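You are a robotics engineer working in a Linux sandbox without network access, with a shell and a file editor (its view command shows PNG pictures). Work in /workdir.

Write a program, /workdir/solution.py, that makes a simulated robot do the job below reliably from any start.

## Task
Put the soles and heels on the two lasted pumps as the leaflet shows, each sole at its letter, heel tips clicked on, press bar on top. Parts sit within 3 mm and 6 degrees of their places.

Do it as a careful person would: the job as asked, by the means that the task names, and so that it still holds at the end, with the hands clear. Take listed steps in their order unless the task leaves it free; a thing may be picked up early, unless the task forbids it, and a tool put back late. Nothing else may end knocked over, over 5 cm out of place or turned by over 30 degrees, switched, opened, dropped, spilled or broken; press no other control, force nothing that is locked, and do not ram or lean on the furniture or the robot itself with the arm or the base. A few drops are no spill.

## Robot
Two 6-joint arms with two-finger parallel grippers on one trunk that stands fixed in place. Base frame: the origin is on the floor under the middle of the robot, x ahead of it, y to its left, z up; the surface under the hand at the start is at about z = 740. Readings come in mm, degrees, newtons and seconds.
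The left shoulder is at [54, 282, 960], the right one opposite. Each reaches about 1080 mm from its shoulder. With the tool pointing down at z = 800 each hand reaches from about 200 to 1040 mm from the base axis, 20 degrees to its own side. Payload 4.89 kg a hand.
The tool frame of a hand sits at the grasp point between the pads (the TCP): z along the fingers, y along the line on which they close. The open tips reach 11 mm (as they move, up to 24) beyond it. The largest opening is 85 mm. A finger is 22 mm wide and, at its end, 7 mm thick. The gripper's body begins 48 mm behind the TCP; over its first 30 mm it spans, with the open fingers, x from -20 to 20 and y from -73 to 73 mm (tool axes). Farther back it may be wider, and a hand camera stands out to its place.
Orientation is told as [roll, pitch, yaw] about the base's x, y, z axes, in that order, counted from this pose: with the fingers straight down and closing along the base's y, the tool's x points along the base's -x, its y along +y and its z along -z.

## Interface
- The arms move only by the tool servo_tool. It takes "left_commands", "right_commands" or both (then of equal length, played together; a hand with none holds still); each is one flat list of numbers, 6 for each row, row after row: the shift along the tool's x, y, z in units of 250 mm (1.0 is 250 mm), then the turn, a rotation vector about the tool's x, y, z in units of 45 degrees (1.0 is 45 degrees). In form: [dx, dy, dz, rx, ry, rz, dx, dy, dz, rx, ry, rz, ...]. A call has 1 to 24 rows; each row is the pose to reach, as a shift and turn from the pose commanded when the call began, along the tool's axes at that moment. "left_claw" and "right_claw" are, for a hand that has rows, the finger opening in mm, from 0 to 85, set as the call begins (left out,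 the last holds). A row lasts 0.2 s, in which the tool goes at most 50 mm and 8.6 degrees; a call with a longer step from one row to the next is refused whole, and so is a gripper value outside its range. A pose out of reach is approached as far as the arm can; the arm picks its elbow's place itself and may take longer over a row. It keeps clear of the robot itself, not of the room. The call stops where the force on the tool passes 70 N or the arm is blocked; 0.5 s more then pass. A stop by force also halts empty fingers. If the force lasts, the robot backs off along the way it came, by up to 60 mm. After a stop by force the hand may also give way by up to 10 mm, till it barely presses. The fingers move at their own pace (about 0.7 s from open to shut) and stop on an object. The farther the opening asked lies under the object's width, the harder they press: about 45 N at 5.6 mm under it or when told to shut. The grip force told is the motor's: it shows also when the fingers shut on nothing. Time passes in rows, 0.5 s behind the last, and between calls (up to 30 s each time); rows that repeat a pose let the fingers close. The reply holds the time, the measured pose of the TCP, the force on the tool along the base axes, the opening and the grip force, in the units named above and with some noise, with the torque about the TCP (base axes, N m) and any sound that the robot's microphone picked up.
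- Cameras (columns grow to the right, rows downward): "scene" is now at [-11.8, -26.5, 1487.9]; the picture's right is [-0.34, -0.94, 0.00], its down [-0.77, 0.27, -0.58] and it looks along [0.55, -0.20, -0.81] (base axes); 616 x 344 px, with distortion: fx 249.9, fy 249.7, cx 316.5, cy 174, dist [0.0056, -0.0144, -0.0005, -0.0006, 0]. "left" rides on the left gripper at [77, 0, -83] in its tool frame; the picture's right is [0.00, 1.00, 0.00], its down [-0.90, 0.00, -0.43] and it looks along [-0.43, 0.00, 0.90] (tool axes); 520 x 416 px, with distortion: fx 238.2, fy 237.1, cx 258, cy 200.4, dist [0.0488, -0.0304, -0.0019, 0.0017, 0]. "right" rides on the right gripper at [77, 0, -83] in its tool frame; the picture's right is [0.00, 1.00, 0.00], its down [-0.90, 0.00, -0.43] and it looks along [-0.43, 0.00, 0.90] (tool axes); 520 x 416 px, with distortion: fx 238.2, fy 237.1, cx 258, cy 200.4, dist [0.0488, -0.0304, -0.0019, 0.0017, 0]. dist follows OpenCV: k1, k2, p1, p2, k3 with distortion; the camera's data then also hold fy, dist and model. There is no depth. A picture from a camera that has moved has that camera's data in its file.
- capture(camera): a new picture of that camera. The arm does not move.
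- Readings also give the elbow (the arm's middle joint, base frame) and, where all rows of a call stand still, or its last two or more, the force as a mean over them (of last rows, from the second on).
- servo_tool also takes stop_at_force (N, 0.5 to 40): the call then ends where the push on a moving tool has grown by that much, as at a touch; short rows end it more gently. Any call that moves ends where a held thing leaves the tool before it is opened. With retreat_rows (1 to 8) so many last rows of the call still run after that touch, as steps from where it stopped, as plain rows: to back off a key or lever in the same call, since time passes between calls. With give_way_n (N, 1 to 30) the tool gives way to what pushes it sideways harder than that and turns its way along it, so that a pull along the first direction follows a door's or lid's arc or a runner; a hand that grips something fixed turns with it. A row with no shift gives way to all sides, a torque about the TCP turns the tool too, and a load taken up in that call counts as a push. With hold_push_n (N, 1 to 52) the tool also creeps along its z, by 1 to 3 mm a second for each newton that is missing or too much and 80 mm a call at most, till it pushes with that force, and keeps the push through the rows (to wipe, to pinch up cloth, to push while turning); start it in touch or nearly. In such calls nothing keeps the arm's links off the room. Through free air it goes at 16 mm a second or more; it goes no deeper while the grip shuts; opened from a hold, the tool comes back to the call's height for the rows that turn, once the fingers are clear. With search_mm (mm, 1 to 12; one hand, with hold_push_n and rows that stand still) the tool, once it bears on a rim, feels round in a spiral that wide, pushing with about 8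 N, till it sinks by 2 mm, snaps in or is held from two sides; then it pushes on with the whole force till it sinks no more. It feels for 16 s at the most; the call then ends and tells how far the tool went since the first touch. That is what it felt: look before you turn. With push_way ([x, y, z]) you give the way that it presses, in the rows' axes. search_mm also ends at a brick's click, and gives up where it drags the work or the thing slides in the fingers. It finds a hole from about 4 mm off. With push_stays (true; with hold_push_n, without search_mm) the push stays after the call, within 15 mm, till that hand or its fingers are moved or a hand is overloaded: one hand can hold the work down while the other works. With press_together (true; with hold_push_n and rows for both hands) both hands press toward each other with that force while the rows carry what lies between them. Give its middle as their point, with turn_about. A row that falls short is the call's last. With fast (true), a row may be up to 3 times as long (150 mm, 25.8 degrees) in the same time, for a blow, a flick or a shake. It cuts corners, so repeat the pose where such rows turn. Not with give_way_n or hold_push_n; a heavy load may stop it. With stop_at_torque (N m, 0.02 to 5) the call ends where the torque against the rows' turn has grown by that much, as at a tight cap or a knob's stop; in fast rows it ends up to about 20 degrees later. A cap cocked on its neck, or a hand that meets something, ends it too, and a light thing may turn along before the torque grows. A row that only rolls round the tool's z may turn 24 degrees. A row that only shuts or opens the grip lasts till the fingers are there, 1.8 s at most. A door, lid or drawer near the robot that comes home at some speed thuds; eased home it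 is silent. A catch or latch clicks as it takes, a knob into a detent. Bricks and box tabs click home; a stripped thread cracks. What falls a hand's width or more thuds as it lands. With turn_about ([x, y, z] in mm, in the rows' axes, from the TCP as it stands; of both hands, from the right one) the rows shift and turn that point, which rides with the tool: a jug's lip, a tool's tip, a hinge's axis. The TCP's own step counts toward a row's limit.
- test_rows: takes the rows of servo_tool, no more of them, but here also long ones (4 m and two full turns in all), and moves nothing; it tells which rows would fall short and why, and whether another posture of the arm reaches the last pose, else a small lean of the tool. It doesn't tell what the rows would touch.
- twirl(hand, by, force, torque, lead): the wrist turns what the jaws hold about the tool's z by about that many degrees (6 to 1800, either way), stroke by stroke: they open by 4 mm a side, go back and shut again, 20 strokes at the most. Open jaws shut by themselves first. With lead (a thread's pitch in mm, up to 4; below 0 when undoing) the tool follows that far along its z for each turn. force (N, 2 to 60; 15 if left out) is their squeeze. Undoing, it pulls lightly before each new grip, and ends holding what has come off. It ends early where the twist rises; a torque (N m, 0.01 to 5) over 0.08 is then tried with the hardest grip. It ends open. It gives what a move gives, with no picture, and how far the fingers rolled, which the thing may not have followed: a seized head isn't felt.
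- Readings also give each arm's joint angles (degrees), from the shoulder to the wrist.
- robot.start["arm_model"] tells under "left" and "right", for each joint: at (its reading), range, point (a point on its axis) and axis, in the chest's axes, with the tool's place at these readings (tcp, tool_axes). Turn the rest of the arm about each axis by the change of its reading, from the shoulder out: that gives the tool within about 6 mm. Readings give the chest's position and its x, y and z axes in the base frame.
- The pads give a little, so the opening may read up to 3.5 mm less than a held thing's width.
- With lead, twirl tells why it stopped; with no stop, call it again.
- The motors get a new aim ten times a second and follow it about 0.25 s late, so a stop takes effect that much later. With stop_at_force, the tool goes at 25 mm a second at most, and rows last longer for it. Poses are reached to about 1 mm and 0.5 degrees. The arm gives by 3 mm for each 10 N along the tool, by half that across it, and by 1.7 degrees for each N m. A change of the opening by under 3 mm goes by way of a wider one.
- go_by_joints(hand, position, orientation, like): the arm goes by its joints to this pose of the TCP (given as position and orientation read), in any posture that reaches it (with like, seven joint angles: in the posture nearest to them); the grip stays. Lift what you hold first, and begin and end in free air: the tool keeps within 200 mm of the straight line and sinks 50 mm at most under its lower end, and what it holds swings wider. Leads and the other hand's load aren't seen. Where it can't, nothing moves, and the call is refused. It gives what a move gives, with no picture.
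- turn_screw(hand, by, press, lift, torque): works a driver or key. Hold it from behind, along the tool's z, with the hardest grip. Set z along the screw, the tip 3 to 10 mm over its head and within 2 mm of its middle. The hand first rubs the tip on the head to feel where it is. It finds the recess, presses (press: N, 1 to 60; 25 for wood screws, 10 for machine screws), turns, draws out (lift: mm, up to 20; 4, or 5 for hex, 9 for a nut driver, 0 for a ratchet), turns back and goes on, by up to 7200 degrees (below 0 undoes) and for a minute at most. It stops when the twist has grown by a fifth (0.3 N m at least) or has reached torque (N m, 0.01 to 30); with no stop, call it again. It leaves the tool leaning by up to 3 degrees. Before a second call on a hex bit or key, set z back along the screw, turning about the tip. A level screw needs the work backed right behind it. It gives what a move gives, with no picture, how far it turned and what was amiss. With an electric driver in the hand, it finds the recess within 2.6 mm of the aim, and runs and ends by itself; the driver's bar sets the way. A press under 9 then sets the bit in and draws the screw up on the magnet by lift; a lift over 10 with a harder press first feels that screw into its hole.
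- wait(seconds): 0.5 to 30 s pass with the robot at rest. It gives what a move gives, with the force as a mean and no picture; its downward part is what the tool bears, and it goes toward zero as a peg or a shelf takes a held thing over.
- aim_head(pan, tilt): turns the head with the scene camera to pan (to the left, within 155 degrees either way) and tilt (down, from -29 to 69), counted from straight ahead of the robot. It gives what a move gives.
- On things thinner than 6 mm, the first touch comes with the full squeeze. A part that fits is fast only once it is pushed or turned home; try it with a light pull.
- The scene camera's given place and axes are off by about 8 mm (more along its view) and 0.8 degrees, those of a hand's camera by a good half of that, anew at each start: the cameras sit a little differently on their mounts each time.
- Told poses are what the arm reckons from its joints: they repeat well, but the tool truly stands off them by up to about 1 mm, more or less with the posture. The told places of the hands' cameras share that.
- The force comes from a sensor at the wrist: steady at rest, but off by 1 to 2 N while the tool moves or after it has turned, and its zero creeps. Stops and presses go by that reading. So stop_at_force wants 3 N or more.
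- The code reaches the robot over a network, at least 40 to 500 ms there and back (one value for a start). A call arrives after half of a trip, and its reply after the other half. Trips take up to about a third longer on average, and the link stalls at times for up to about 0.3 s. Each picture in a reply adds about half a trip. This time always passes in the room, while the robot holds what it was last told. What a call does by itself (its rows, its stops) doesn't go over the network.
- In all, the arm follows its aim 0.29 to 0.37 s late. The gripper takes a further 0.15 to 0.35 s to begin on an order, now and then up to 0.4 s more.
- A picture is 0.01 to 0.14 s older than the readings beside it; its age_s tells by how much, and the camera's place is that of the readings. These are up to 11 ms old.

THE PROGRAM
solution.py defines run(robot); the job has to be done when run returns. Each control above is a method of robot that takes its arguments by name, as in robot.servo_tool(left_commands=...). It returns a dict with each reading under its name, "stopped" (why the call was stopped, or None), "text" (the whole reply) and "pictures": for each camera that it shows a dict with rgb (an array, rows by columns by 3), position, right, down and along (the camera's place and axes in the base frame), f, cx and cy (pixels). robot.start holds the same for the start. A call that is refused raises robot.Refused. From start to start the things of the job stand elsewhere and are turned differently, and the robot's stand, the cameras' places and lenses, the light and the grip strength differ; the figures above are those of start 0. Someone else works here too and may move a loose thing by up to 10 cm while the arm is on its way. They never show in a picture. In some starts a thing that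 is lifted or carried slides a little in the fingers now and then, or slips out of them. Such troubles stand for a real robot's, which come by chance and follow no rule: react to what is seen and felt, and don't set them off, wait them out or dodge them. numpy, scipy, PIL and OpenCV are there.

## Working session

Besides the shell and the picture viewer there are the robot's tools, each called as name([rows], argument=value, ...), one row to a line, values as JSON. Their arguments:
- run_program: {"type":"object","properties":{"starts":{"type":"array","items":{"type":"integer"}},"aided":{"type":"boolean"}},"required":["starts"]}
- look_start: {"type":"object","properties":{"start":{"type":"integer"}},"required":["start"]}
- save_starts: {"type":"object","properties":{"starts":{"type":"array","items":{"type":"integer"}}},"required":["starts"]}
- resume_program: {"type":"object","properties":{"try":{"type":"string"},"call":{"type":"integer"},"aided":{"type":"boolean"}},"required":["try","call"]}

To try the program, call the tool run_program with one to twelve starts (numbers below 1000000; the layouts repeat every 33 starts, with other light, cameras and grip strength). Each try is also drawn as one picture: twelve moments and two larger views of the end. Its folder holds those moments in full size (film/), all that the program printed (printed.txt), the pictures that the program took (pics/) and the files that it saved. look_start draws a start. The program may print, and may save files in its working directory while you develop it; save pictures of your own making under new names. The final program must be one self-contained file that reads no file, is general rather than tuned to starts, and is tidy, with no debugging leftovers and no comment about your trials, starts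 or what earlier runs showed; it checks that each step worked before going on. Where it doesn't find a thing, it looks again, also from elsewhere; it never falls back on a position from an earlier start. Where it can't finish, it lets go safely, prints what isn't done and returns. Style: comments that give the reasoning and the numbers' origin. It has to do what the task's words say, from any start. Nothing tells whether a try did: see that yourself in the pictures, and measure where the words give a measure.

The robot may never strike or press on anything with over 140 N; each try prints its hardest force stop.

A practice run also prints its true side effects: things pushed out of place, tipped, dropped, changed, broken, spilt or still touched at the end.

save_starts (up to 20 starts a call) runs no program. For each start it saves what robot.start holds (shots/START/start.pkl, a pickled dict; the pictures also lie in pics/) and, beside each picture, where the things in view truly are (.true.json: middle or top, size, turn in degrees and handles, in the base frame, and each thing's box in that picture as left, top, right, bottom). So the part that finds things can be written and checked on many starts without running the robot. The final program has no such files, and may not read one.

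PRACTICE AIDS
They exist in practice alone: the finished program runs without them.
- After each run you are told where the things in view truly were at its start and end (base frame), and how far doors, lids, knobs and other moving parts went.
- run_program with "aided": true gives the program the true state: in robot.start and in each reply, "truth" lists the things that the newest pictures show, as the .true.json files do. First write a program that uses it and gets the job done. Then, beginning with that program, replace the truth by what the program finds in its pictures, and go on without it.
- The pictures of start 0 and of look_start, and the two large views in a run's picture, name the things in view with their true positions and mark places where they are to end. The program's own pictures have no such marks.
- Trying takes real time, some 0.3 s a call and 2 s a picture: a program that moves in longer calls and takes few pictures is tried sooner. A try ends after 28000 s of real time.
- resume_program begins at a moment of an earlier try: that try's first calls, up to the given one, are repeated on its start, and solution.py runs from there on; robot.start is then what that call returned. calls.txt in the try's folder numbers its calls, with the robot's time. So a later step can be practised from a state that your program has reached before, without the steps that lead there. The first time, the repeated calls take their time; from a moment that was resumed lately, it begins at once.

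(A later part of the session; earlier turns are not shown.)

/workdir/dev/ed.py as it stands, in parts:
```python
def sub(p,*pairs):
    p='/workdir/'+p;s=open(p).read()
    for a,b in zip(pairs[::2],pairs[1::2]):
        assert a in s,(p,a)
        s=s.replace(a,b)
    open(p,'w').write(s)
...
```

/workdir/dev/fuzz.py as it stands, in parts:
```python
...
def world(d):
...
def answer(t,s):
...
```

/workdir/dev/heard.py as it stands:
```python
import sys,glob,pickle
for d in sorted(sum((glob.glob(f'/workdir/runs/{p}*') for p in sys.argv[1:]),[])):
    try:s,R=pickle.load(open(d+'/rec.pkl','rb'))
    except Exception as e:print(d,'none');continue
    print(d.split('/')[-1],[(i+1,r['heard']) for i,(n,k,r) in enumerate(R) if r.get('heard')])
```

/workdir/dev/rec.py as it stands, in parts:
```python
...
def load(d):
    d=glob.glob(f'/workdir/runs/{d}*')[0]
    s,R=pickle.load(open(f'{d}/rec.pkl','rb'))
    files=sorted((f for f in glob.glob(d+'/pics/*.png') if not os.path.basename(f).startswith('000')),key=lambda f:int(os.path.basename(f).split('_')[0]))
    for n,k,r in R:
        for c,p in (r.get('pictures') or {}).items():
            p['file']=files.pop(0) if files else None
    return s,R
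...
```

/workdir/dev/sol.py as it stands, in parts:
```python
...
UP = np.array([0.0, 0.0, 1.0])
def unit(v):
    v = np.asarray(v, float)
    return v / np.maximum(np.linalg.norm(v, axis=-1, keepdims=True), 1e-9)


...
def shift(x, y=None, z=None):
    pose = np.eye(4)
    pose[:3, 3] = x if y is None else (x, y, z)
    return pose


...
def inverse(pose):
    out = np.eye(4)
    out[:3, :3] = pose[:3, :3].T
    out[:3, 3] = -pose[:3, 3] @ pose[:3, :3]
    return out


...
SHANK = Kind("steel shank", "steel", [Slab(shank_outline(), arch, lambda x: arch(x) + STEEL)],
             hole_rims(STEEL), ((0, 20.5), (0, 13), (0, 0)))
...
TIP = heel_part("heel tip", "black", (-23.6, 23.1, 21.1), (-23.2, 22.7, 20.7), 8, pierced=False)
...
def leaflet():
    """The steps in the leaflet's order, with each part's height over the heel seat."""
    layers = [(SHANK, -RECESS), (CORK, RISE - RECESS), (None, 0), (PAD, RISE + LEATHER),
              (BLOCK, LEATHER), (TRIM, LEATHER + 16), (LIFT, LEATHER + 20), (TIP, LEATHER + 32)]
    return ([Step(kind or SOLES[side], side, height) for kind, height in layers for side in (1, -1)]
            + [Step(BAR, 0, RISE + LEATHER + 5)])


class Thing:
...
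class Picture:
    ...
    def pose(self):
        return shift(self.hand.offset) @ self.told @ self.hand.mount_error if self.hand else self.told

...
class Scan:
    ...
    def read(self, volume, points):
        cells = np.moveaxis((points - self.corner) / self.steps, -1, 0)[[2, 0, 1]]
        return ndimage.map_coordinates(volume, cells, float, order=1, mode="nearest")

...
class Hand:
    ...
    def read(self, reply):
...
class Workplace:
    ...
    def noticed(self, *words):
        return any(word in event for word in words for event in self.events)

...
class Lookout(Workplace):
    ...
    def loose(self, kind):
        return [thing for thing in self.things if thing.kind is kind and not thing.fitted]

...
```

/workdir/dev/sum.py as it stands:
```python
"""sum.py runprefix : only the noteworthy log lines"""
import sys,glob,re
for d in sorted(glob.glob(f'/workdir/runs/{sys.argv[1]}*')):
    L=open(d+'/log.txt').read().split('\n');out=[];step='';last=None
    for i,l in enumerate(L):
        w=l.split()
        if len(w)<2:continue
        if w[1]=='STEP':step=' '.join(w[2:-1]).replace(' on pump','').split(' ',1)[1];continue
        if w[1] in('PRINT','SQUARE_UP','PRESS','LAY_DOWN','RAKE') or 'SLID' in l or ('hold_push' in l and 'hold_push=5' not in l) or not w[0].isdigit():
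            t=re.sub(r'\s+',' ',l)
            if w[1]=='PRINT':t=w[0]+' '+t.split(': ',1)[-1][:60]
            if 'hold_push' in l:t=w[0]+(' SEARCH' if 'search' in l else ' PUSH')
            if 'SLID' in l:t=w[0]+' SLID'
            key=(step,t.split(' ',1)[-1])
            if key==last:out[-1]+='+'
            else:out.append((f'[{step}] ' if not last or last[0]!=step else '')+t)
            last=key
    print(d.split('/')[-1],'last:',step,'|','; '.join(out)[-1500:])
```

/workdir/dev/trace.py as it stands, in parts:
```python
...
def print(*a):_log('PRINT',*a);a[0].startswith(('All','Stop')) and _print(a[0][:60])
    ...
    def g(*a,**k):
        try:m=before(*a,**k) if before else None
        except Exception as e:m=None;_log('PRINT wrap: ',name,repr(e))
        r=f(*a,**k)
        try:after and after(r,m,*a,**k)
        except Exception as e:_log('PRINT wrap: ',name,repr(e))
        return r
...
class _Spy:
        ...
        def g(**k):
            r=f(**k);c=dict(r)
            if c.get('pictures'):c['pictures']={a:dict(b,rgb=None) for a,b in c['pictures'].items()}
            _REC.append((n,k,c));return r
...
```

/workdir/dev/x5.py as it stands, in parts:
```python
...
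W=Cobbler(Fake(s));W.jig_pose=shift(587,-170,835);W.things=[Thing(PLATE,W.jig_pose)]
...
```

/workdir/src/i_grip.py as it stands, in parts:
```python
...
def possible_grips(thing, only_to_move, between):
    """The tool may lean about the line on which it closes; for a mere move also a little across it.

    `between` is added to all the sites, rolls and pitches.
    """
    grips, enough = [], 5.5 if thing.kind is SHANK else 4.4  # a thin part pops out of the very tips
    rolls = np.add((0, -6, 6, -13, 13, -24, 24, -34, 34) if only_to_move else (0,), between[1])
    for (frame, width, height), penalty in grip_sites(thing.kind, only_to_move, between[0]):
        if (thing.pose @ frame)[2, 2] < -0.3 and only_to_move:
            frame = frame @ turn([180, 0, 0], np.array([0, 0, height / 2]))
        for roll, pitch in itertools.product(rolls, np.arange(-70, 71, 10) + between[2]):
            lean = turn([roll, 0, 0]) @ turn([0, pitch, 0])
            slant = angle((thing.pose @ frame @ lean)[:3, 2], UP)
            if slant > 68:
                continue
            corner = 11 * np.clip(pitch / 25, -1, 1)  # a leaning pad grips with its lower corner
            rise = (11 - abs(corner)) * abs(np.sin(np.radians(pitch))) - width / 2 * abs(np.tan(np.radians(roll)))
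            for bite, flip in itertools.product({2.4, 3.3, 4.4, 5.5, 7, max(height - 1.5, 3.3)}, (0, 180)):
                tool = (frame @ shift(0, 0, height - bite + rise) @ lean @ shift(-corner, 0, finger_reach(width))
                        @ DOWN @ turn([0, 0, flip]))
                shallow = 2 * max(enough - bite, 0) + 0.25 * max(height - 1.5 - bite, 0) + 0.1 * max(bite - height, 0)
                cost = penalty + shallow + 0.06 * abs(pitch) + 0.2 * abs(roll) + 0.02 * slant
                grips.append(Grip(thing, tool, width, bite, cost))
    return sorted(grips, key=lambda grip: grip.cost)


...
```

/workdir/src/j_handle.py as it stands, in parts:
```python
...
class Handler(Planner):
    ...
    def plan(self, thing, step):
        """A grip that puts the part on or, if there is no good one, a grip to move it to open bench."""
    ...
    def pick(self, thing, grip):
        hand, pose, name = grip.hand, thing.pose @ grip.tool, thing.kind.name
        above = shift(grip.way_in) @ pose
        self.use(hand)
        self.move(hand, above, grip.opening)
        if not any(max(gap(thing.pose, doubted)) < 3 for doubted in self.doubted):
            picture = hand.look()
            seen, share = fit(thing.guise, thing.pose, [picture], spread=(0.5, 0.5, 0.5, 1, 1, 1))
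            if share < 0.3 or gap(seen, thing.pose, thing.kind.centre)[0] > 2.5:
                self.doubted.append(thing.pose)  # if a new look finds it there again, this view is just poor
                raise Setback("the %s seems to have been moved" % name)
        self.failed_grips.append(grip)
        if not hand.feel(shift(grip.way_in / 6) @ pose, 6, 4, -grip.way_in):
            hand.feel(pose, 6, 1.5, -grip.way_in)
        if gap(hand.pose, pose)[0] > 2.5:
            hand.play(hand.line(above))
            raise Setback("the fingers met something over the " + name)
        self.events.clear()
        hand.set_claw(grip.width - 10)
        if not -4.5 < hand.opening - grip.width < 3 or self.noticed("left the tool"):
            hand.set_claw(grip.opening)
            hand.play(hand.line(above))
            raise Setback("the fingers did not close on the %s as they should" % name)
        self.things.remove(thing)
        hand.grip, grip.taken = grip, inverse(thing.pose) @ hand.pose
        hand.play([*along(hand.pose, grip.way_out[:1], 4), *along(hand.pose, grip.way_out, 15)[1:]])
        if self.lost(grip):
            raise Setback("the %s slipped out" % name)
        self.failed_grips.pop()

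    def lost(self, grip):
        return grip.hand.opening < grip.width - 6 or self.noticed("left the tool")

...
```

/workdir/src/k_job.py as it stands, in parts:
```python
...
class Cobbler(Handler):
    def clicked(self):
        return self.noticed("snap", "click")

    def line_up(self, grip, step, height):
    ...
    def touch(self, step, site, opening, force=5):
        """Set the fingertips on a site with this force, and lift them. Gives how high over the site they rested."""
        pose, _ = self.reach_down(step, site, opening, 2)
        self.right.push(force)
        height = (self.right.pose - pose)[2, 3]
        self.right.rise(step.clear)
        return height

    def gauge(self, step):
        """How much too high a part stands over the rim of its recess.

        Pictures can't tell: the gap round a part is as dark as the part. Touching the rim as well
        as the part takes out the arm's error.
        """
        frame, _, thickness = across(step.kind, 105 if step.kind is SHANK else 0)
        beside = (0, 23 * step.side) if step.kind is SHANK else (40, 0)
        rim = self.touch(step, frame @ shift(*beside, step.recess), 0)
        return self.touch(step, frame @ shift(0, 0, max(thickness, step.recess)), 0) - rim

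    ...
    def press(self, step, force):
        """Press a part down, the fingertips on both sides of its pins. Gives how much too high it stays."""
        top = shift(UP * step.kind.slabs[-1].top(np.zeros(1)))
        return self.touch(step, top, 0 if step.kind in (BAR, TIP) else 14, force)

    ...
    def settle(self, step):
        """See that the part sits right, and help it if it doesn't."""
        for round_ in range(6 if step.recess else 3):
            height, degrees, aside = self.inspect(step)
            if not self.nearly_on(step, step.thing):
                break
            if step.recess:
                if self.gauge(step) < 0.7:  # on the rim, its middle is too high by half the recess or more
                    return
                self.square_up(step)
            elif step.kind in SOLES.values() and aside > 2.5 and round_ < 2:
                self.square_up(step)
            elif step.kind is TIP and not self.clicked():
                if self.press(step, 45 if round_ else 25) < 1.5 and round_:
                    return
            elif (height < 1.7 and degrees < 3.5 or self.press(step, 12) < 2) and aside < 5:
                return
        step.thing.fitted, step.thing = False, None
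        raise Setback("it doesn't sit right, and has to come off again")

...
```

```bash
cd /workdir && cat > dev/accept.py <<'EOF'
"""final accepted inspect/gauge values per kind"""
import sys,glob,re,collections,numpy as np
D=collections.defaultdict(list)
for d in sorted(sum((glob.glob(f'/workdir/runs/{p}*') for p in sys.argv[1:]),[])):
    try:L=open(d+'/log.txt').read().split('\n')
    except:continue
    step=None;ins=g=None
    for l in L+['0 STEP end 0']:
        w=l.split()
        if len(w)<2:continue
        if w[1]=='STEP' or 'All parts' in l:
            if step and ins is not None and not(w[2]=='end'):D[step].append((d.split('/')[-1],ins,g,t))
            step=' '.join(w[2:-1]).split(' on ')[0] if w[1]=='STEP' else None;ins=g=t=None
        if w[1]=='inspect':ins=[float(x) for x in re.findall(r'-?\d+\.\d+',l)[:7]];g=t=None
        if w[1]=='gauge':g=float(w[2])
        if 'play touch' in l:t=float(w[-1])
np.set_printoptions(precision=1,suppress=True,linewidth=200)
for k,v in D.items():
    I=np.array([x[1] for x in v]);print(k,len(v),'min',I.min(0),'max',I.max(0))
    a=np.hypot(I[:,0],I[:,1]);o=np.argsort(-a)[:4];print('   worst aside',[(v[i][0],round(a[i],1)) for i in o])
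    G=sorted(x[2] for x in v if x[2] is not None)
    if G:print('   gauge',G[:5],np.median(G),G[-5:])
    else:print('   press',sorted(x[3] for x in v if x[3] is not None))
EOF
python3 dev/accept.py 021 022 023 025; python3 - <<'EOF'
import pickle,glob,collections
C=collections.Counter()
for d in glob.glob('/workdir/runs/02[2-5]*'):
    try:s,R=pickle.load(open(d+'/rec.pkl','rb'))
    except:continue
    for n,k,r in R:
        if r.get('heard'):C[n,r['heard']]+=1
print(C);print([list(r) for n,k,r in R if n=='capture'][0])
EOF
```

```text
steel shank 91 min [-0.9 -0.9 -1.9 -0.7 -1.1 -0.8  0.7] max [0.5 1.1 2.8 0.5 0.6 0.9 0.9]
   worst aside [('021_start130', np.float64(1.1)), ('025_start230', np.float64(1.1)), ('021_start125', np.float64(1.1)), ('021_start130', np.float64(1.1))]
   gauge [-1.6, -1.53, -1.51, -1.5, -1.41] -1.08 [-0.62, -0.58, -0.58, -0.58, -0.5]
cork filler 89 min [-1.2 -0.9 -0.8 -3.6 -3.4 -2.9  0.8] max [1.  0.9 1.9 1.1 0.6 1.4 1. ]
   worst aside [('021_start125', np.float64(1.4)), ('021_start118', np.float64(1.3)), ('021_start124', np.float64(1.2)), ('021_start130', np.float64(1.2))]
   gauge [-0.88, -0.84, -0.75, -0.75, -0.73] -0.47 [-0.24, -0.24, -0.23, -0.15, -0.05]
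left outsole 43 min [-0.6 -1.2 -0.8 -1.  -0.3 -0.3  0.7] max [0.5 0.8 1.8 0.4 0.1 0.5 0.9]
   worst aside [('021_start117', np.float64(1.2)), ('021_start123', np.float64(1.2)), ('023_start185', np.float64(1.0)), ('023_start167', np.float64(0.9))]
   press [0.85]
right outsole 43 min [-0.6 -1.2 -0.6 -0.3 -0.3 -0.3  0.8] max [0.6 1.  1.8 0.6 0.1 0.4 0.9]
   worst aside [('022_start143', np.float64(1.2)), ('023_start177', np.float64(1.0)), ('022_start155', np.float64(1.0)), ('021_start121', np.float64(1.0))]
   press [0.91]
grip pad 86 min [-1.4 -1.6 -2.3 -6.5 -3.1 -1.6  0.7] max [7.2 5.  1.5 7.4 9.6 1.8 0.9]
   worst aside [('025_start221', np.float64(7.2)), ('023_start170', np.float64(5.1)), ('022_start155', np.float64(1.7)), ('021_start130', np.float64(1.5))]
   gauge [-3.03, -0.46, -0.41, -0.38, -0.38] -0.08499999999999999 [0.14, 0.14, 0.15, 0.15, 0.33]
heel block 86 min [-0.7 -0.9 -2.2 -0.5 -0.4 -0.6  0.6] max [1.  1.  2.  0.6 0.6 0.8 0.9]
   worst aside [('022_start145', np.float64(1.1)), ('021_start123', np.float64(1.1)), ('021_start124', np.float64(1.0)), ('022_start133', np.float64(0.9))]
   press [-0.16, 0.16, 0.77, 0.87]
heel trim 85 min [-1.  -0.5 -1.3 -0.4 -0.6 -1.2  0.7] max [0.7 0.7 1.3 0.5 0.1 2.1 0.9]
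   worst aside [('025_start211', np.float64(1.1)), ('022_start141', np.float64(0.8)), ('022_start142', np.float64(0.8)), ('025_start199', np.float64(0.8))]
   press []
heel lift 84 min [-0.9 -0.8 -2.4 -0.4 -0.3 -1.1  0.8] max [0.8 0.6 2.2 0.3 0.6 0.8 1. ]
   worst aside [('025_start221', np.float64(0.9)), ('021_start129', np.float64(0.9)), ('025_start209', np.float64(0.8)), ('022_start146', np.float64(0.8))]
   press [0.07, 0.21]
heel tip 84 min [-0.8 -0.4 -1.1 -0.2 -0.2 -1.   0.7] max [0.4 0.5 2.  0.2 1.3 1.9 1. ]
   worst aside [('025_start214', np.float64(0.8)), ('021_start121', np.float64(0.6)), ('022_start160', np.float64(0.6)), ('025_start199', np.float64(0.5))]
   press [-0.31, 0.32, 0.53, 0.55, 0.85, 1.16]
press bar 42 min [-0.8 -0.8 -2.2 -1.1 -0.2 -0.2  0.8] max [1.2 0.6 1.7 0.6 0.8 0.4 0.9]
   worst aside [('025_start199', np.float64(1.3)), ('025_start217', np.float64(1.0)), ('021_start129', np.float64(0.9)), ('023_start186', np.float64(0.9))]
   press []
Counter({('servo_tool', 'snap'): 69, ('servo_tool', 'thud'): 13, ('servo_tool', 'pop'): 6})
['stopped', 'text', 'taken', 'pictures']
```

```bash
cd /workdir && python3 dev/sum.py 025_start221; python3 dev/sum.py 025_start204;  python3 dev/sum.py 025_start209; grep -h "PRINT" runs/025_start204/log.txt runs/025_start221/log.txt | cut -c1-330
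```

```text
025_start221 last: bar | [shank R] 104 LAY_DOWN; 128 the steel shank is not where it was seen; 165 LAY_DOWN; 188 the right hand did not get there: it fell short; 227 LAY_DOWN; 250 the steel shank is not where it was seen; 288 LAY_DOWN; [filler R] 423 LAY_DOWN; [outsole R] 511 LAY_DOWN; 512 the right hand did not get there: stopped in row 12 (right h; [pad L] 563 SLID; 587 SQUARE_UP; [lift L] 802 the right hand did not get there: stopped in row 7 (right ha; [bar] 947 947 PRINT All parts are on.
025_start204 last: bar | [filler R] 183 the right hand did not get there: stopped in row 10 (right h; [pad R] 341 the right hand did not get there: stopped in row 11 (right h; 410 the grip pad is not where it was seen; [tip R] 698 SLID; [bar] 740 740 PRINT All parts are on.
025_start209 last: bar | [filler R] 184 the fingers did not close on the cork filler as they should; [pad L] 293 SLID; 317 SQUARE_UP; [block L] 417 the heel block seems to have been moved; 431 the heel block is not where it was seen; [lift R] 590 LAY_DOWN; [tip L] 653 PRESS; 658 PUSH; [bar] 713 713 PRINT All parts are on.
183 PRINT cork filler on pump R: the right hand did not get there: stopped in row 10 (right hand): the held thing left the tool; the commanded pose is now the measured one
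341 PRINT grip pad on pump R: the right hand did not get there: stopped in row 11 (right hand): the held thing left the tool; the commanded pose is now the measured one
410 PRINT grip pad on pump R: the grip pad is not where it was seen
740 PRINT All parts are on.
128 PRINT steel shank on pump R: the steel shank is not where it was seen
188 PRINT steel shank on pump R: the right hand did not get there: it fell short
250 PRINT steel shank on pump R: the steel shank is not where it was seen
512 PRINT right outsole on pump R: the right hand did not get there: stopped in row 12 (right hand): the held thing left the tool; the commanded pose is now the measured one
802 PRINT heel lift on pump L: the right hand did not get there: stopped in row 7 (right hand): the held thing left the tool; the commanded pose is now the measured one
947 PRINT All parts are on.
```

```bash
cd /workdir && awk '/STEP grip pad on pump L/,/STEP heel block on pump L/' runs/023_start170/log.txt | grep -v "play [rl]" | cut -c1-200; echo; awk '/STEP steel shank on pump R/,/STEP cork filler on pump L/' runs/025_start221/log.txt | cut -c1-260
```

```text
278 STEP grip pad on pump L 57
282  close r grip pad 0.90(863 -24 755)h2 t1 
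282  pick r c2.4 tip(0.0 0.0 0.6) z(0.00 0.00 -1.00) x(-0.0 1.0 0.0) w46/62 drop 2.0 out(0 0 8)
293   sight 0.82/7 (0.3 0.3 1.3)(-0.9 1.1 0.2)  
295   sight 0.94/7 (-0.1 -0.0 -0.1)(0.2 0.3 -0.1)  
304  inspect (-0.3 -0.5 -0.4)(-0.0 -0.2 -0.3) 0.93 
310    play touch -0.20
315    play touch -0.61
315  gauge -0.41 
315 STEP grip pad on pump R 61
320  close r grip pad 0.91(833 -588 756)h13 t1 
320  pick r c7.4 tip(-5.7 -0.2 2.5) z(0.17 0.00 -0.98) x(-1.0 0.0 -0.2) w40/56 drop 2.0 out(0 0 8)
331   sight 0.86/7 (-0.8 -0.1 1.0)(1.5 -0.9 0.2)  
333   sight 0.80/7 (-0.0 -0.0 -0.1)(0.3 0.2 0.0)  
342  inspect (1.2 5.0 -0.2)(-0.9 9.6 1.8) 0.86 
348    play touch -0.10
353    play touch -0.21
353  gauge -0.11 
353 STEP heel block on pump L 64

92 STEP steel shank on pump R 51
97  close r steel shank 0.90(748 -311 753)h3 t21 
97  pick r c17.7 tip(-11.9 -2.4 6.1) z(0.90 0.37 -0.22) x(-0.4 0.8 -0.5) w2/8 drop None out(0 0 8)
98    play r 1 claw 8  off(0.0 0.0 0.0) F(1.0 1.4 -1.8) w 8.3 
101    play r 10  stop_at_f=6  off(0.4 0.2 -0.6) F(-0.2 -0.1 0.1) w 8.3 
102    play r 5  stop_at_f=6  off(0.4 -0.1 0.7) F(0.1 0.0 0.0) w 8.3 
103    play r 1 claw 0  off(0.0 0.0 0.0) F(-0.3 -0.1 -0.1) w 0.0 
104  LAY_DOWN
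104  spot (346.8 146.4 753.5)(21.4 12.4 -118.5) tilt 21
108    play r 7  stop_at_f=5  off(-0.0 0.5 -0.3) F(0.0 0.4 -0.2) w 0.0 part(-2.3 -0.3 5.1)(0.0 0.1 -0.1)
109    play r 4  stop_at_f=5  off(0.2 0.6 0.6) F(0.1 -0.2 0.0) w 0.0 part(-0.7 -0.2 0.3)(0.0 0.1 -0.1)
110    play r 1 claw 10  off(-0.1 0.0 0.0) F(0.0 -0.4 -0.3) w 10.1 part(-0.8 -0.0 0.3)(-0.1 0.1 0.4)
119  close l None 
128 around heel block 0.93(375 39 747)h-17 t0
128 PRINT steel shank on pump R: the steel shank is not where it was seen
154 survey jig plate 1.00(661 -170 744)h0 t0 | parts board 0.56(642 116 743)h-0 t0 | parts board 0.56(633 -444 743)h1 t0 | heel lift 0.98(601 285 746)h118 t1 | heel lift 0.95(624 -608 748)h142 t0 | heel tip 0.95(768 197 758)h0 t0 | grip pad 0.93(771 119 755)h0
158  close r steel shank 0.90(749 -311 753)h3 t21 
158  pick r c17.0 tip(-11.2 -3.1 4.9) z(0.89 0.42 -0.18) x(-0.5 0.8 -0.4) w2/8 drop None out(0 0 8)
159    play r 1 claw 8  off(0.0 0.0 -0.1) F(-2.0 0.5 -4.1) w 7.6 
162    play r 10  stop_at_f=6  off(0.4 -0.1 0.2) F(-0.2 -0.2 0.2) w 7.6 
163    play r 6  stop_at_f=6  off(0.3 -0.3 0.1) F(-0.2 0.1 -0.1) w 7.6 
164    play r 1 claw 0  off(0.2 0.2 -1.0) F(-0.6 0.0 -0.2) w 0.0 
165  LAY_DOWN
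165  spot (346.8 126.4 753.5)(21.4 12.4 -118.5) tilt 21
169    play r 6  stop_at_f=5  off(0.2 -0.1 0.3) F(-0.2 -0.4 0.0) w 0.0 part(-2.3 0.3 5.9)(0.1 0.1 0.1)
170    play r 5  stop_at_f=5  off(0.5 -0.2 0.1) F(0.2 0.0 0.3) w 0.0 part(-0.2 0.6 0.1)(0.1 0.1 0.1)
171    play r 1 claw 10  off(0.0 0.0 0.0) F(0.3 0.1 0.2) w 10.1 part(-0.2 0.6 0.1)(0.1 0.1 0.1)
181  close l None 
188 PRINT steel shank on pump R: the right hand did not get there: it fell short
216 survey jig plate 1.00(661 -170 744)h0 t0 | parts board 0.56(643 116 743)h-0 t0 | parts board 0.53(633 -444 744)h1 t0 | heel lift 0.97(623 -608 745)h142 t0 | heel lift 0.97(601 285 746)h117 t0 | heel block 0.93(375 40 748)h-17 t0 | grip pad 0.92(771 120 756
220  close r steel shank 0.89(748 -311 753)h3 t21 
220  pick r c18.4 tip(-12.6 -2.1 7.1) z(0.94 0.29 -0.21) x(-0.4 0.8 -0.6) w2/8 drop None out(0 0 8)
221    play r 1 claw 8  off(0.1 -0.1 0.1) F(-1.6 0.9 -4.6) w 8.6 
224    play r 10  stop_at_f=6  off(0.2 -0.7 -0.3) F(0.2 0.0 0.6) w 8.6 
225    play r 5  stop_at_f=6  off(0.4 0.1 0.0) F(-0.1 0.4 0.2) w 8.6 
226    play r 1 claw 0  off(-0.1 0.0 0.0) F(-0.4 0.0 0.3) w 0.0 
227  LAY_DOWN
227  spot (346.8 146.4 753.5)(21.4 12.4 -118.5) tilt 21
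230    play r 7  stop_at_f=5  off(0.5 0.0 1.1) F(0.1 0.4 0.0) w 0.0 part(-2.7 0.3 6.5)(-0.1 0.0 -0.1)
231    play r 5  stop_at_f=5  off(-0.2 0.1 -0.6) F(0.2 -0.3 0.1) w 0.0 part(0.2 -0.3 -0.7)(0.0 0.1 -0.1)
232    play r 1 claw 10  off(0.1 0.0 0.0) F(0.2 -0.2 -0.3) w 10.1 part(0.2 -0.2 -0.7)(0.0 0.1 -0.1)
241  close l None 
250 around heel block 0.93(375 39 748)h-17 t0
250 PRINT steel shank on pump R: the steel shank is not where it was seen
277 survey jig plate 1.00(661 -170 744)h0 t0 | parts board 0.55(642 116 743)h-0 t0 | parts board 0.61(633 -444 744)h1 t0 | heel lift 0.97(624 -608 746)h142 t1 | heel lift 0.94(601 285 746)h117 t0 | grip pad 0.93(771 119 756)h-0 t1 | heel trim 0.91(592 -527 757
281  close r steel shank 0.92(751 -311 753)h1 t21 
281  pick r c13.6 tip(-6.5 -0.2 6.6) z(0.73 0.01 -0.68) x(-0.7 0.0 -0.7) w14/20 drop None out(0 0 8)
282    play r 1 claw 20  off(0.0 0.0 -0.1) F(-1.5 1.2 -3.8) w 20.2 
285    play r 10  stop_at_f=6  off(0.3 0.3 0.1) F(0.1 0.2 0.3) w 20.2 
286    play r 6  stop_at_f=6  off(-0.1 -0.8 -0.1) F(-0.1 -0.3 -0.2) w 20.2 
287    play r 1 claw 4  off(0.0 0.0 -0.1) F(-0.1 0.0 -0.4) w 14.0 
288  LAY_DOWN
288  spot (450.7 -232.7 753.5)(-14.3 17.0 79.1) tilt 21
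290    play r 6  stop_at_f=5  off(0.7 -0.1 -0.1) F(0.3 -0.5 -0.4) w 14.0 part(-2.0 -0.7 5.6)(-0.0 0.0 -0.0)
291    play r 4  stop_at_f=5  off(0.0 0.3 -0.2) F(0.3 0.3 0.6) w 14.0 part(0.4 0.0 0.0)(-0.0 -0.1 -0.0)
292    play r 1 claw 22  off(0.0 0.1 0.1) F(0.3 0.2 0.1) w 22.0 part(0.4 0.0 0.0)(-0.0 0.2 -0.0)
298  close r steel shank 0.94(460 -179 752)h81 t21 
298  pick r c4.3 tip(10.0 0.0 -3.5) z(0.00 0.00 -1.00) x(-1.0 0.0 0.0) w14/30 drop 7.0 out(0 0 8)
299    play r 1 claw 30  off(0.2 0.0 0.0) F(0.5 0.2 1.3) w 30.2 
302    play r 10  stop_at_f=6  off(0.9 -0.0 -1.0) F(0.2 0.2 0.2) w 30.2 
303    play r 5  stop_at_f=6  off(-0.2 0.1 0.3) F(-0.3 0.1 0.0) w 30.2 
304    play r 1 claw 4  off(0.0 0.0 -0.1) F(-0.2 0.1 -0.1) w 14.0 
308   sight 0.73/7 (-0.1 -0.0 -0.3)(-0.0 0.4 0.3)  
310   sight 0.84/7 (0.0 0.0 -0.1)(0.2 -0.2 0.0)  
312    play r 10  stop_at_f=6  off(0.1 0.3 -0.2) F(-0.2 0.3 0.0) w 14.0 part(0.1 0.3 35.7)(0.0 -0.2 -0.0)
313   sight 0.89/7 (-0.0 0.0 0.3)(-0.0 -0.4 -0.0)  
314    play r 11  stop_at_f=8  off(-0.1 -0.1 0.3) F(0.0 -0.2 -0.5) w 14.0 part(0.0 0.2 10.3)(0.0 -0.6 -0.0)
315    play r 6  stop_at_f=5  off(-0.2 -0.2 1.2) F(-0.9 -0.5 3.9) w 14.0 part(-0.2 0.0 5.2)(0.0 -0.5 -0.0)
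316    play r 1 claw 22  off(-0.1 0.0 0.0) F(0.0 -0.3 0.1) w 22.3 part(-0.3 0.0 5.2)(0.0 -0.5 -0.0)
322  inspect (-0.5 0.3 -0.2)(0.4 0.2 0.3) 0.9 
323    play r 1 claw 0  off(0.1 -0.2 -0.2) F(1.2 0.5 -1.3) w 0.0 
325    play r 17  stop_at_f=6  off(0.3 0.0 -0.2) F(0.2 0.4 0.1) w 0.0 
326    play r 6  stop_at_f=5  off(0.3 0.1 -0.2) F(0.0 -0.5 0.2) w 0.0 
327    play r 4  hold_push=5  off(0.0 0.0 0.0) F(-0.5 -0.5 4.4) w 0.0 
328    play touch -2.18
330    play r 17  stop_at_f=6  off(-0.1 0.4 0.2) F(0.1 0.7 0.1) w 0.0 
331    play r 7  stop_at_f=5  off(-0.2 0.2 -0.2) F(0.0 -0.2 0.3) w 0.0 
332    play r 4  hold_push=5  off(0.1 0.3 -1.4) F(-0.6 -0.6 6.5) w 0.0 
333    play touch -3.55
333  gauge -1.38 
333 STEP cork filler on pump L 239
```

```bash
cd /workdir && grep -A6 " w2/" runs/02[0-5]_*/log.txt | grep -E "pick|claw 0" | cut -c1-190; diff <(sed -n '/^def grip_sites/,/^class Grip/p;/^def possible_grips/,/^def along/p' dev/good_023.py) <(sed -n '/^def grip_sites/,/^class Grip/p;/^def possible_grips/,/^def along/p' solution.py)
```

```text
runs/020_start109/log.txt:108  pick r c8.9 tip(19.7 -3.1 -0.5) z(-0.36 0.86 0.37) x(-0.9 -0.3 -0.2) w2/18 drop None out(0 0 8)
runs/022_start142/log.txt:111  pick r c9.0 tip(19.7 -3.1 -0.5) z(-0.36 0.86 0.37) x(-0.9 -0.3 -0.2) w2/18 drop None out(0 0 8)
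runs/022_start142/log.txt-118    play r 1 claw 0  off(0.0 0.0 0.1) F(-0.1 -0.6 0.1) w 2.4 
runs/022_start142/log.txt:130  pick r c1.1 tip(-8.0 -5.5 1.0) z(0.00 -1.00 0.00) x(1.0 -0.0 -0.0) w2/18 drop None out(0 0 8)
runs/022_start142/log.txt-136    play r 1 claw 0  off(-0.1 0.1 0.1) F(0.3 -1.0 0.5) w 2.0 
runs/022_start142/log.txt:148  pick r c1.1 tip(10.0 -5.5 1.0) z(0.00 -1.00 0.00) x(-1.0 0.0 0.0) w2/18 drop None out(0 0 8)
runs/022_start142/log.txt-155    play r 1 claw 0  off(-0.1 0.0 0.2) F(0.4 -1.1 0.3) w 2.0 
runs/022_start146/log.txt:55  pick r c1.9 tip(78.5 -3.6 17.9) z(0.16 -0.98 0.08) x(-0.9 -0.2 -0.4) w2/18 drop None out(0 0 8)
runs/022_start146/log.txt-61    play r 1 claw 0  off(0.1 0.1 0.2) F(0.2 0.3 0.1) w 1.7 
runs/022_start146/log.txt:80  pick r c1.0 tip(-8.0 -5.5 1.0) z(0.00 -1.00 0.00) x(-1.0 0.0 0.0) w2/18 drop None out(0 0 8)
runs/022_start146/log.txt-86    play r 1 claw 0  off(0.0 -0.1 0.0) F(0.1 -0.1 0.4) w 2.0 
runs/022_start146/log.txt:97  pick r c1.1 tip(-8.0 -5.5 1.0) z(0.00 -1.00 0.00) x(-1.0 0.0 0.0) w2/18 drop None out(0 0 8)
runs/022_start146/log.txt-103    play r 1 claw 0  off(-0.1 0.0 0.0) F(0.2 0.2 -0.1) w 2.0 
runs/023_start177/log.txt:96  pick r c10.0 tip(59.4 6.1 6.2) z(0.36 -0.79 0.49) x(-0.9 -0.5 -0.1) w2/18 drop None out(0 0 8)
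runs/023_start177/log.txt-102    play r 1 claw 0  off(0.0 -0.1 0.0) F(0.3 -0.7 0.2) w 2.0 
runs/023_start177/log.txt:113  pick r c1.1 tip(-8.0 -5.5 1.0) z(0.00 -1.00 0.00) x(-1.0 0.0 0.0) w2/18 drop None out(0 0 8)
runs/023_start177/log.txt-119    play r 1 claw 0  off(0.0 0.0 0.1) F(-0.2 -0.2 -0.4) w 2.0 
runs/023_start186/log.txt:113  pick r c9.4 tip(28.0 0.4 1.0) z(-0.02 0.91 0.41) x(-1.0 0.0 -0.0) w2/18 drop None out(19 8 8)
runs/023_start186/log.txt-119    play r 1 claw 0  off(0.0 0.0 0.2) F(0.2 -0.4 0.6) w 3.1 
runs/023_start186/log.txt:134  pick r c11.5 tip(57.9 -4.6 6.8) z(0.20 0.86 0.47) x(-0.9 0.3 -0.2) w2/18 drop None out(19 8 8)
runs/023_start186/log.txt-140    play r 1 claw 0  off(0.0 0.1 -0.1) F(0.5 0.2 0.1) w 1.9 
runs/023_start197/log.txt:56  pick r c8.7 tip(78.5 3.2 17.7) z(0.06 -0.96 0.28) x(-0.9 -0.2 -0.4) w2/12 drop None out(-8 19 18)
runs/023_start197/log.txt-62    play r 1 claw 0  off(0.0 0.2 0.0) F(0.8 1.1 -0.6) w 1.9 
runs/024_start168/log.txt:103  pick r c21.1 tip(-4.2 -7.9 6.8) z(0.94 0.28 -0.19) x(0.3 -0.8 0.5) w2/12 drop None out(0 0 8)
runs/024_start168/log.txt-109    play r 1 claw 0  off(0.0 0.0 0.0) F(0.9 0.4 0.4) w 0.0 
runs/025_start210/log.txt:97  pick r c15.4 tip(58.6 6.0 5.2) z(0.51 -0.70 0.50) x(-0.8 -0.6 0.0) w2/18 drop None out(0 0 8)
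runs/025_start210/log.txt-103    play r 1 claw 0  off(0.0 0.0 0.0) F(-0.1 -1.2 -0.2) w 2.0 
runs/025_start212/log.txt:57  pick r c4.3 tip(74.6 -5.5 16.0) z(-0.00 -1.00 0.00) x(-0.9 0.0 -0.4) w2/18 drop None out(0 0 8)
runs/025_start212/log.txt-64    play r 1 claw 0  off(0.1 0.1 0.3) F(0.2 -0.1 0.2) w 1.9 
runs/025_start212/log.txt:75  pick r c3.0 tip(-8.0 -5.5 1.0) z(0.00 -1.00 0.00) x(-1.0 0.0 0.0) w2/18 drop None out(0 0 8)
runs/025_start212/log.txt-81    play r 1 claw 0  off(0.0 0.0 0.0) F(0.3 0.3 0.1) w 1.9 
runs/025_start221/log.txt:97  pick r c17.7 tip(-11.9 -2.4 6.1) z(0.90 0.37 -0.22) x(-0.4 0.8 -0.5) w2/8 drop None out(0 0 8)
runs/025_start221/log.txt-103    play r 1 claw 0  off(0.0 0.0 0.0) F(-0.3 -0.1 -0.1) w 0.0 
runs/025_start221/log.txt:158  pick r c17.0 tip(-11.2 -3.1 4.9) z(0.89 0.42 -0.18) x(-0.5 0.8 -0.4) w2/8 drop None out(0 0 8)
runs/025_start221/log.txt-164    play r 1 claw 0  off(0.2 0.2 -1.0) F(-0.6 0.0 -0.2) w 0.0 
runs/025_start221/log.txt:220  pick r c18.4 tip(-12.6 -2.1 7.1) z(0.94 0.29 -0.21) x(-0.4 0.8 -0.6) w2/8 drop None out(0 0 8)
runs/025_start221/log.txt-226    play r 1 claw 0  off(-0.1 0.0 0.0) F(-0.4 0.0 0.3) w 0.0 
runs/025_start230/log.txt:63  pick r c16.0 tip(1.5 4.6 -1.2) z(0.50 -0.79 0.35) x(0.9 0.5 -0.2) w2/12 drop None out(-20 0 8)
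runs/025_start230/log.txt-70    play r 1 claw 0  off(0.3 0.2 -0.4) F(-0.9 -0.5 0.7) w 2.0 
6,8c6
<         by_faces = [((frame @ shift(0, 0, STEEL / 2) @ turn([roll, 0, 0]) @ shift(0, 0, -7), STEEL, 14.0), 1)
<                     for (frame, _, _), _ in sites for roll in (90, -90)]
<         return sites + by_faces * only_to_move
---
>         return sites + by_faces(sites) * only_to_move
12c10,11
<         return [(across(kind, x + ahead), abs(x) / 12) for x in (0, -30, 30, -60, 60)]
---
>         sites = [(across(kind, x + ahead), abs(x) / 12) for x in (0, -34, 34, -60, 60)]
>         return sites + by_faces(sites[1:]) * only_to_move
42c41
<                 grips.append(Grip(thing.kind, tool, width, bite, cost))
---
>                 grips.append(Grip(thing, tool, width, bite, cost))
```

```bash
cd /workdir && cat dev/ds.py dev/fuzz.py dev/fake.py; cat dev/replay.py | head -60
```

```text
"""Run(d): pictures and logged looks of a recorded run, with the current sources"""
import sys,re,os,pickle,glob;sys.path.insert(0,'/workdir/dev')
import rec,sol
from viz import *
np.set_printoptions(precision=2,suppress=True,linewidth=170)
K={k.name:k for k in STOCK};_J=Jig();sol.Jig=lambda:_J
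class Run:
    def __init__(s,d):
        s.d=d;s.start,s.R=rec.load(d);s.W=W=Cobbler(s);s.log=open(f'/workdir/runs/{d}/log.txt').read().split('\n')
        s.H={h.name:h for h in W.hands};fn=f'/workdir/runs/{d}/cal.pkl'
        n=int(next(l for l in s.log if ' jig ' in l).split()[0])
        if not os.path.exists(fn):
            W.jig_pose=spot_jig(Picture(s.start['pictures']['scene']),W.jig,shift(600,0,835),560,8)[0]
            for h in W.hands:
                pose,_=calibrate(h,[s.pic(i) for i in s.captures(0,n) if s.R[i][1]['camera']==h.name],W.jig,W.jig_pose)
                if h is W.right:W.jig_pose=pose
                h.correct(apply(W.jig_pose,W.jig.centre)-apply(pose,W.jig.centre))
            for i in s.captures(n,n+28):s.pic(i)
            pickle.dump((W.jig_pose,[(h.mount_error,h.offset,h.greens) for h in W.hands]),open(fn,'wb'))
        W.jig_pose,C=pickle.load(open(fn,'rb'))
        for h,c in zip(W.hands,C):h.mount_error,h.offset,h.greens=c
    def captures(s,a,b):return [i for i in range(a,min(b,len(s.R))) if s.R[i][0]=='capture']
    def pic(s,i):
        h=s.H[s.R[i][1]['camera']];j=i
        while s.R[j][0]!='servo_tool':j-=1
        h.read(s.R[j][2]);p=dict(s.R[i][2]['pictures'][h.name]);p['rgb']=cv2.imread(p['file'])[...,::-1].copy()
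        return Picture(p,h)
    def truth(s,i,name):return [t for t in s.R[i][2].get('truth') or [] if t['name']==name]
    def looks(s):
        """(call, 'close'|'inspect', kind, step, capture indices, line)"""
        steps={x.name:x for x in leaflet()};prev=0
        for l in s.log:
            w=l.split()
            if len(w)<2 or not w[0].isdigit():continue
            n=int(w[0])
            if w[1]=='STEP':st=steps[' '.join(w[2:-1])]
            if w[1]=='inspect':yield n,'inspect',st.kind,st,s.captures(prev,n),l
            if w[1]=='close' and w[3]!='None':yield n,'close',K[w[3]+' '+w[4]],st,s.captures(prev,n),l
            prev=n
def runs(*prefixes):
    for p in prefixes:
        for d in sorted(glob.glob(f'/workdir/runs/{p}*/log.txt')):yield Run(d.split('/')[-2])
def nums(l):return [[float(x) for x in g.split()] for g in re.findall(r'\(([-\d. ]+)\)',l)]
"""Displace parts of logged surveys at random and see whether the planner has an answer."""
import sys,re,glob;sys.path.insert(0,'dev')
from why import *
K={k.name:k for k in STOCK};W=state('022_start148',211)
def world(d):
    l=next(l for l in open(d+'/log.txt') if ' survey ' in l);W.things=[]
    for name,x,y,z,h,t in re.findall(r'([a-z]+ [a-z]+) [\d.]+\((\S+) (\S+) (\S+)\)h(\S+) t(\d+)',l):
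        c=np.array([x,y,z],float)
        if name=='jig plate':W.jig_pose=shift(587.3,c[1],835);W.things.append(Thing(PLATE,W.jig_pose));continue
        k=BOARDS[1 if c[1]>W.jig_pose[1,3] else -1] if name=='parts board' else K[name]
        h=float(h)%180-180*(float(h)%180>90) if name=='parts board' else float(h)
        P=flat([0,0,0],h)@turn([0,min(float(t),20)*(k.radius>60),0]);P[:3,3]=c-apply(P,k.centre);W.things.append(Thing(k,P))
    for h in W.hands:h.pose=W.rest_pose(h);h.grip=None;h.opening=85
def drop(k,xy,heading):
    P=flat([0,0,0],heading)@turn([0,20.5 if k is SHANK else 11 if k in SOLES.values() else 0,0])
    P[:3,3]=np.r_[xy-apply(P,k.centre)[:2],740-apply(P,k.skin)[:,2].min()];pts=np.vstack([k.skin,k.face,k.face-[0,0,1.5]])
    for z in(0,6,8):
        if W.distance(apply(shift(0,0,z+1.2)@P,pts)).min()>0:return shift(0,0,z)@P
@functools.lru_cache(None)
def cover(k):return np.vstack([slab.face_points(0.65, 0) for slab in k.slabs])
def tumble(k,xy,heading):
    """let it down onto whatever is there: lowest centre of mass by descent from level"""
    half=k.radius+15;g=np.mgrid[-half:half:1.5,-half:half:1.5].transpose(1,2,0)+xy;H=np.full(g.shape[:2],740.)
    for t in W.things:
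        if t.fitted or np.any(t.low[:2]>xy+half) or np.any(t.high[:2]<xy-half):continue
        p=apply(t.pose,cover(t.kind));i=np.round((p[:,:2]-xy+half)/1.5).astype(int);ok=np.all((i>=0)&(i<len(H)),1)
        np.maximum.at(H,(i[ok,0],i[ok,1]),p[ok,2])
    u=k.body.face_points(2.5,0);u[:,2]=k.body.bottom(u[:,0]);com=u.mean(0)+[0,0,1.5];u=np.vstack([u,k.body.edges(1.5)[1][:,0]])-com
    def at(a):
        R=turn([0,0,heading])@turn([a[0],a[1],0]);p=apply(R,u);i=np.clip(np.round((p[:,:2]+half)/1.5).astype(int),0,len(H)-1)
        z=(H[i[:,0],i[:,1]]-p[:,2]).max();return z,shift(*xy,z)@R@shift(-com)
    a=np.zeros(2)
    for s in(3,1,.3):
        for _ in range(40):
            b=min(a+circle(0,0,s,24),key=lambda b:at(b)[0])
            if at(b)[0]>=at(a)[0]:break
            a=b
    P=at(a)[1]
    if np.abs(a).max()<45 and W.distance(apply(shift(0,0,1.5)@P,k.skin)).min()>-1:return P
def cases(seed,n,mode):
    r=np.random.default_rng(seed);D=sorted(d[:-8] for d in glob.glob('runs/02[0-2]_*/log.txt'));done=0
    while done<n:
        d=D[r.integers(len(D))];world(d);steps=leaflet();i=r.integers(17)
        try:
          for s in steps[:i+1]:
            t=max(W.loose(s.kind),key=lambda t:s.side*t.centre[1]);W.things.remove(t)
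            if s is not steps[i]:x=Thing(s.kind,W.jig_pose@s.places[0]);x.fitted=True;W.things.append(x)
        except ValueError:continue
        a=r.uniform(0,6.28);way=np.r_[np.cos(a),np.sin(a)];goal=apply(W.jig_pose@s.places[0],s.kind.centre)
        xy=t.centre[:2]+way*r.uniform(10,100) if mode!='fallen' else (t.centre+(goal-t.centre)*r.uniform(0,1))[:2]+way*r.uniform(0,50)
        P=(drop if mode=='moved' else tumble)(s.kind,xy,heading_of(t.pose)+r.uniform(-40,40))
        if P is None or xy[0]<230:continue
        t=Thing(s.kind,P);W.things.append(t);done+=1
        yield d,s,t
def answer(t,s):
    g=W.plan(t,s)
    if g:
        try:W.route(g.hand,shift(g.way_in)@t.pose@g.tool);return 'direct' if g.goal is not None else 'move'
        except Setback:return 'NOROUTE'
    b=W.hindrance(t)
    if b:W.things.remove(b);return 'b-'+answer(t,s)
    try:W.best_stroke(t);return 'rake'
    except Setback:return 'NONE'
if __name__=='__main__':
    C=collections.Counter();bad=[]
    for d,s,t in cases(int(sys.argv[1]),int(sys.argv[2]),sys.argv[3]):
        a=answer(t,s);C[a]+=1
        if a[-1].isupper() or 'rake' in a:
            bad.append((a,s.name,W.jig_pose,[(x.kind.name,x.kind is BOARDS[1],x.pose,x.fitted) for x in W.things]))
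            print(a,d[-3:],s.name,(t.centre-W.jig_pose[:3,3]).round(),round(heading_of(t.pose)),flush=True)
    print(C);pickle.dump(bad,open(f'dev/bad_{sys.argv[3]}.pkl','wb'))
# kinematic stand-in for the robot, to catch slips in the code
from sol import *
import pickle
class Fake:
    class Refused(Exception):pass
    def __init__(s,start):
        s.start=start;s.state=dict(start);s.T={};s.n=0
        for n in('left','right'):
            T=shift(start[n+'_position']);T[:3,:3]=Rotation.from_euler('xyz',start[n+'_orientation'],degrees=True).as_matrix()@DOWN[:3,:3];s.T[n]=T
    def servo_tool(s,**k):
        for n in s.T:
            if n+'_commands' in k:
                r=np.reshape(k[n+'_commands'],(-1,6));prev=np.eye(4);assert len(r)<=24
                for x in r:
                    M=shift(x[:3]*250)@turn(x[3:]*45);g=gap(prev,M);assert g[0]<=50 and g[1]<=8.6,g;prev=M
                s.T[n]=s.T[n]@M;s.state['t']+=0.5+0.2*len(r)
                s.state[n+'_position']=s.T[n][:3,3].tolist();s.state[n+'_orientation']=Rotation.from_matrix(s.T[n][:3,:3]@DOWN[:3,:3]).as_euler('xyz',degrees=True).tolist()
                if n+'_claw' in k:s.state[n+'_grip_width']=k[n+'_claw']
        return dict(s.state)
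    def capture(s,camera):
        p=dict(s.start['pictures'][camera])
        if camera!='scene':
            C=s.T[camera]@MOUNT;p.update(position=C[:3,3],right=C[:3,0],down=C[:3,1],along=C[:3,2])
        return dict(pictures={camera:p},truth=[])
"""Replay a run with its own solution.py; collects events (name, call index, args...) for offline study."""
import sys,glob,types,pickle,os,copy,numpy as np
sys.path.insert(0,'/workdir/dev')
import rec
class Done(BaseException):pass
class Rep:
    replay=True
    class Refused(Exception):pass
    def __init__(s,d,stop=None):
        s.start,s.R=rec.load(d);s.i=0;s.stop=stop or len(s.R)
    def __getattr__(s,n):
        def f(**k):
            if s.i>=s.stop:raise Done()
            m,_,r=s.R[s.i];assert m==n,(s.i,m,n);s.i+=1
            return rec.rgb(r)
        return f
def replay(d,stop=None,hook=None,src=None):
    path=src or glob.glob(f'/workdir/runs/{d}*')[0]+'/solution.py'
    M=types.ModuleType('solrun');sys.modules['solrun']=M;exec(compile(open(path).read(),path,'exec'),M.__dict__)
    robot=Rep(d,stop)
    if hook:hook(M)
    os.chdir('/tmp')
    try:M.run(robot)
    except Done:pass
    os.chdir('/workdir')
    return M,M._W[0],robot
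```

```bash
cd /workdir && cat > /tmp/e.py <<'EOF'
import sys;sys.path.insert(0,'/workdir/dev')
from ed import *
sub('src/k_job.py',
'''        return self.noticed("snap", "click")
''','''        """Whether the last that was heard of a tip is the snap as it latches, not the pop as it comes loose."""
        heard = " ".join(self.events)
        return max(heard.rfind("snap"), heard.rfind("click")) > heard.rfind("pop")
''',
'''        beside = (0, 23 * step.side) if step.kind is SHANK else (40, 0)
        rim = self.touch(step, frame @ shift(*beside, step.recess), 0)
''','''        beside = np.array([0, 23 * step.side, 0] if step.kind is SHANK else [40, 0, 0])
        astray = (inverse(step.goal @ frame) @ step.thing.pose @ frame)[:3, 3] @ unit(beside)
        beside = beside + max(astray, 0) * unit(beside)  # or the fingers would meet the part, not the rim
        rim = self.touch(step, frame @ shift(beside + step.recess * UP), 0)
''',
'''                if self.gauge(step) < 0.7:  # on the rim, its middle is too high by half the recess or more
                    return
''','''                # On the rim, its middle is too high by half the recess or more.
                if (aside < 4.5 or round_ > 1) and -2.2 < self.gauge(step) < 0.7:
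                    return
''',
'''            elif step.kind is TIP and not self.clicked():
                if self.press(step, 45 if round_ else 25) < 1.5 and round_:
                    return
''','''            elif step.kind is TIP:  # even after a click: opening fingers draw back, and may pull it loose
                proud = self.press(step, 25 + 10 * round_)
                if self.clicked() or round_ and proud < 2:
                    return
''')
sub('src/j_handle.py',
'''< 3 or self.noticed("left the tool"):''','''< 3 or self.lost(grip):''',
'''grip.hand.opening < grip.width - 6 or''','''grip.hand.opening < max(grip.width - 6, 0.3 * grip.width) or''')
sub('src/i_grip.py',
'''        if (thing.pose @ frame)[2, 2] < -0.3 and only_to_move:
''','''        upright = (thing.pose @ frame)[2, 2]
        if abs(upright) < 0.3:  # one finger would have to get under the part
            continue
        if upright < 0 and only_to_move:
''')
EOF
python3 /tmp/e.py && ./build.sh dev/trace.py
cat > dev/z8.py <<'EOF'
import sys;sys.path.insert(0,'dev')
from fuzz import *
for d in ('025_start221','025_start210','025_start212','025_start230','023_start186','023_start197','023_start177'):
    world('runs/'+d)
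    for t in W.loose(SHANK):
        if d!='025_start221':continue
        s=next(s for s in leaflet() if s.kind is SHANK and s.side==(1 if t.centre[1]>W.jig_pose[1,3] else -1))
        for k in range(4):
            t2=Thing(SHANK,t.pose@shift(*np.random.uniform(-.7,.7,3)));W.things.remove(t);W.things.append(t2)
            t0=time.time();g=W.plan(t2,s);print(d,t.centre,'%.0fs'%(time.time()-t0),g and (round(g.cost,1),round(g.width),g.bite),g or answer(t2,s),flush=True)
            W.things.remove(t2);W.things.append(t)
EOF
export OMP_NUM_THREADS=1; timeout 250 python3 dev/x5.py | tail -2;  timeout 500 python3 dev/z8.py
```

```text
heel tip on pump R -2.0
press bar -2.0
025_start221 [458. 222. 754.] 1s (np.float64(4.3), 14, 5.5) <sol.Grip object at 0x7fbea9fbde50>
025_start221 [458. 222. 754.] 1s (np.float64(4.3), 14, 5.5) <sol.Grip object at 0x7fbea9fab950>
025_start221 [458. 222. 754.] 1s (np.float64(4.3), 14, 5.5) <sol.Grip object at 0x7fbea9f84710>
025_start221 [458. 222. 754.] 1s (np.float64(4.3), 14, 5.5) <sol.Grip object at 0x7fbea9f8a450>
025_start221 [ 748. -311.  754.] 12s None rake
025_start221 [ 748. -311.  754.] 11s None NONE
025_start221 [ 748. -311.  754.] 9s None NONE
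025_start221 [ 748. -311.  754.] 9s None NONE
```

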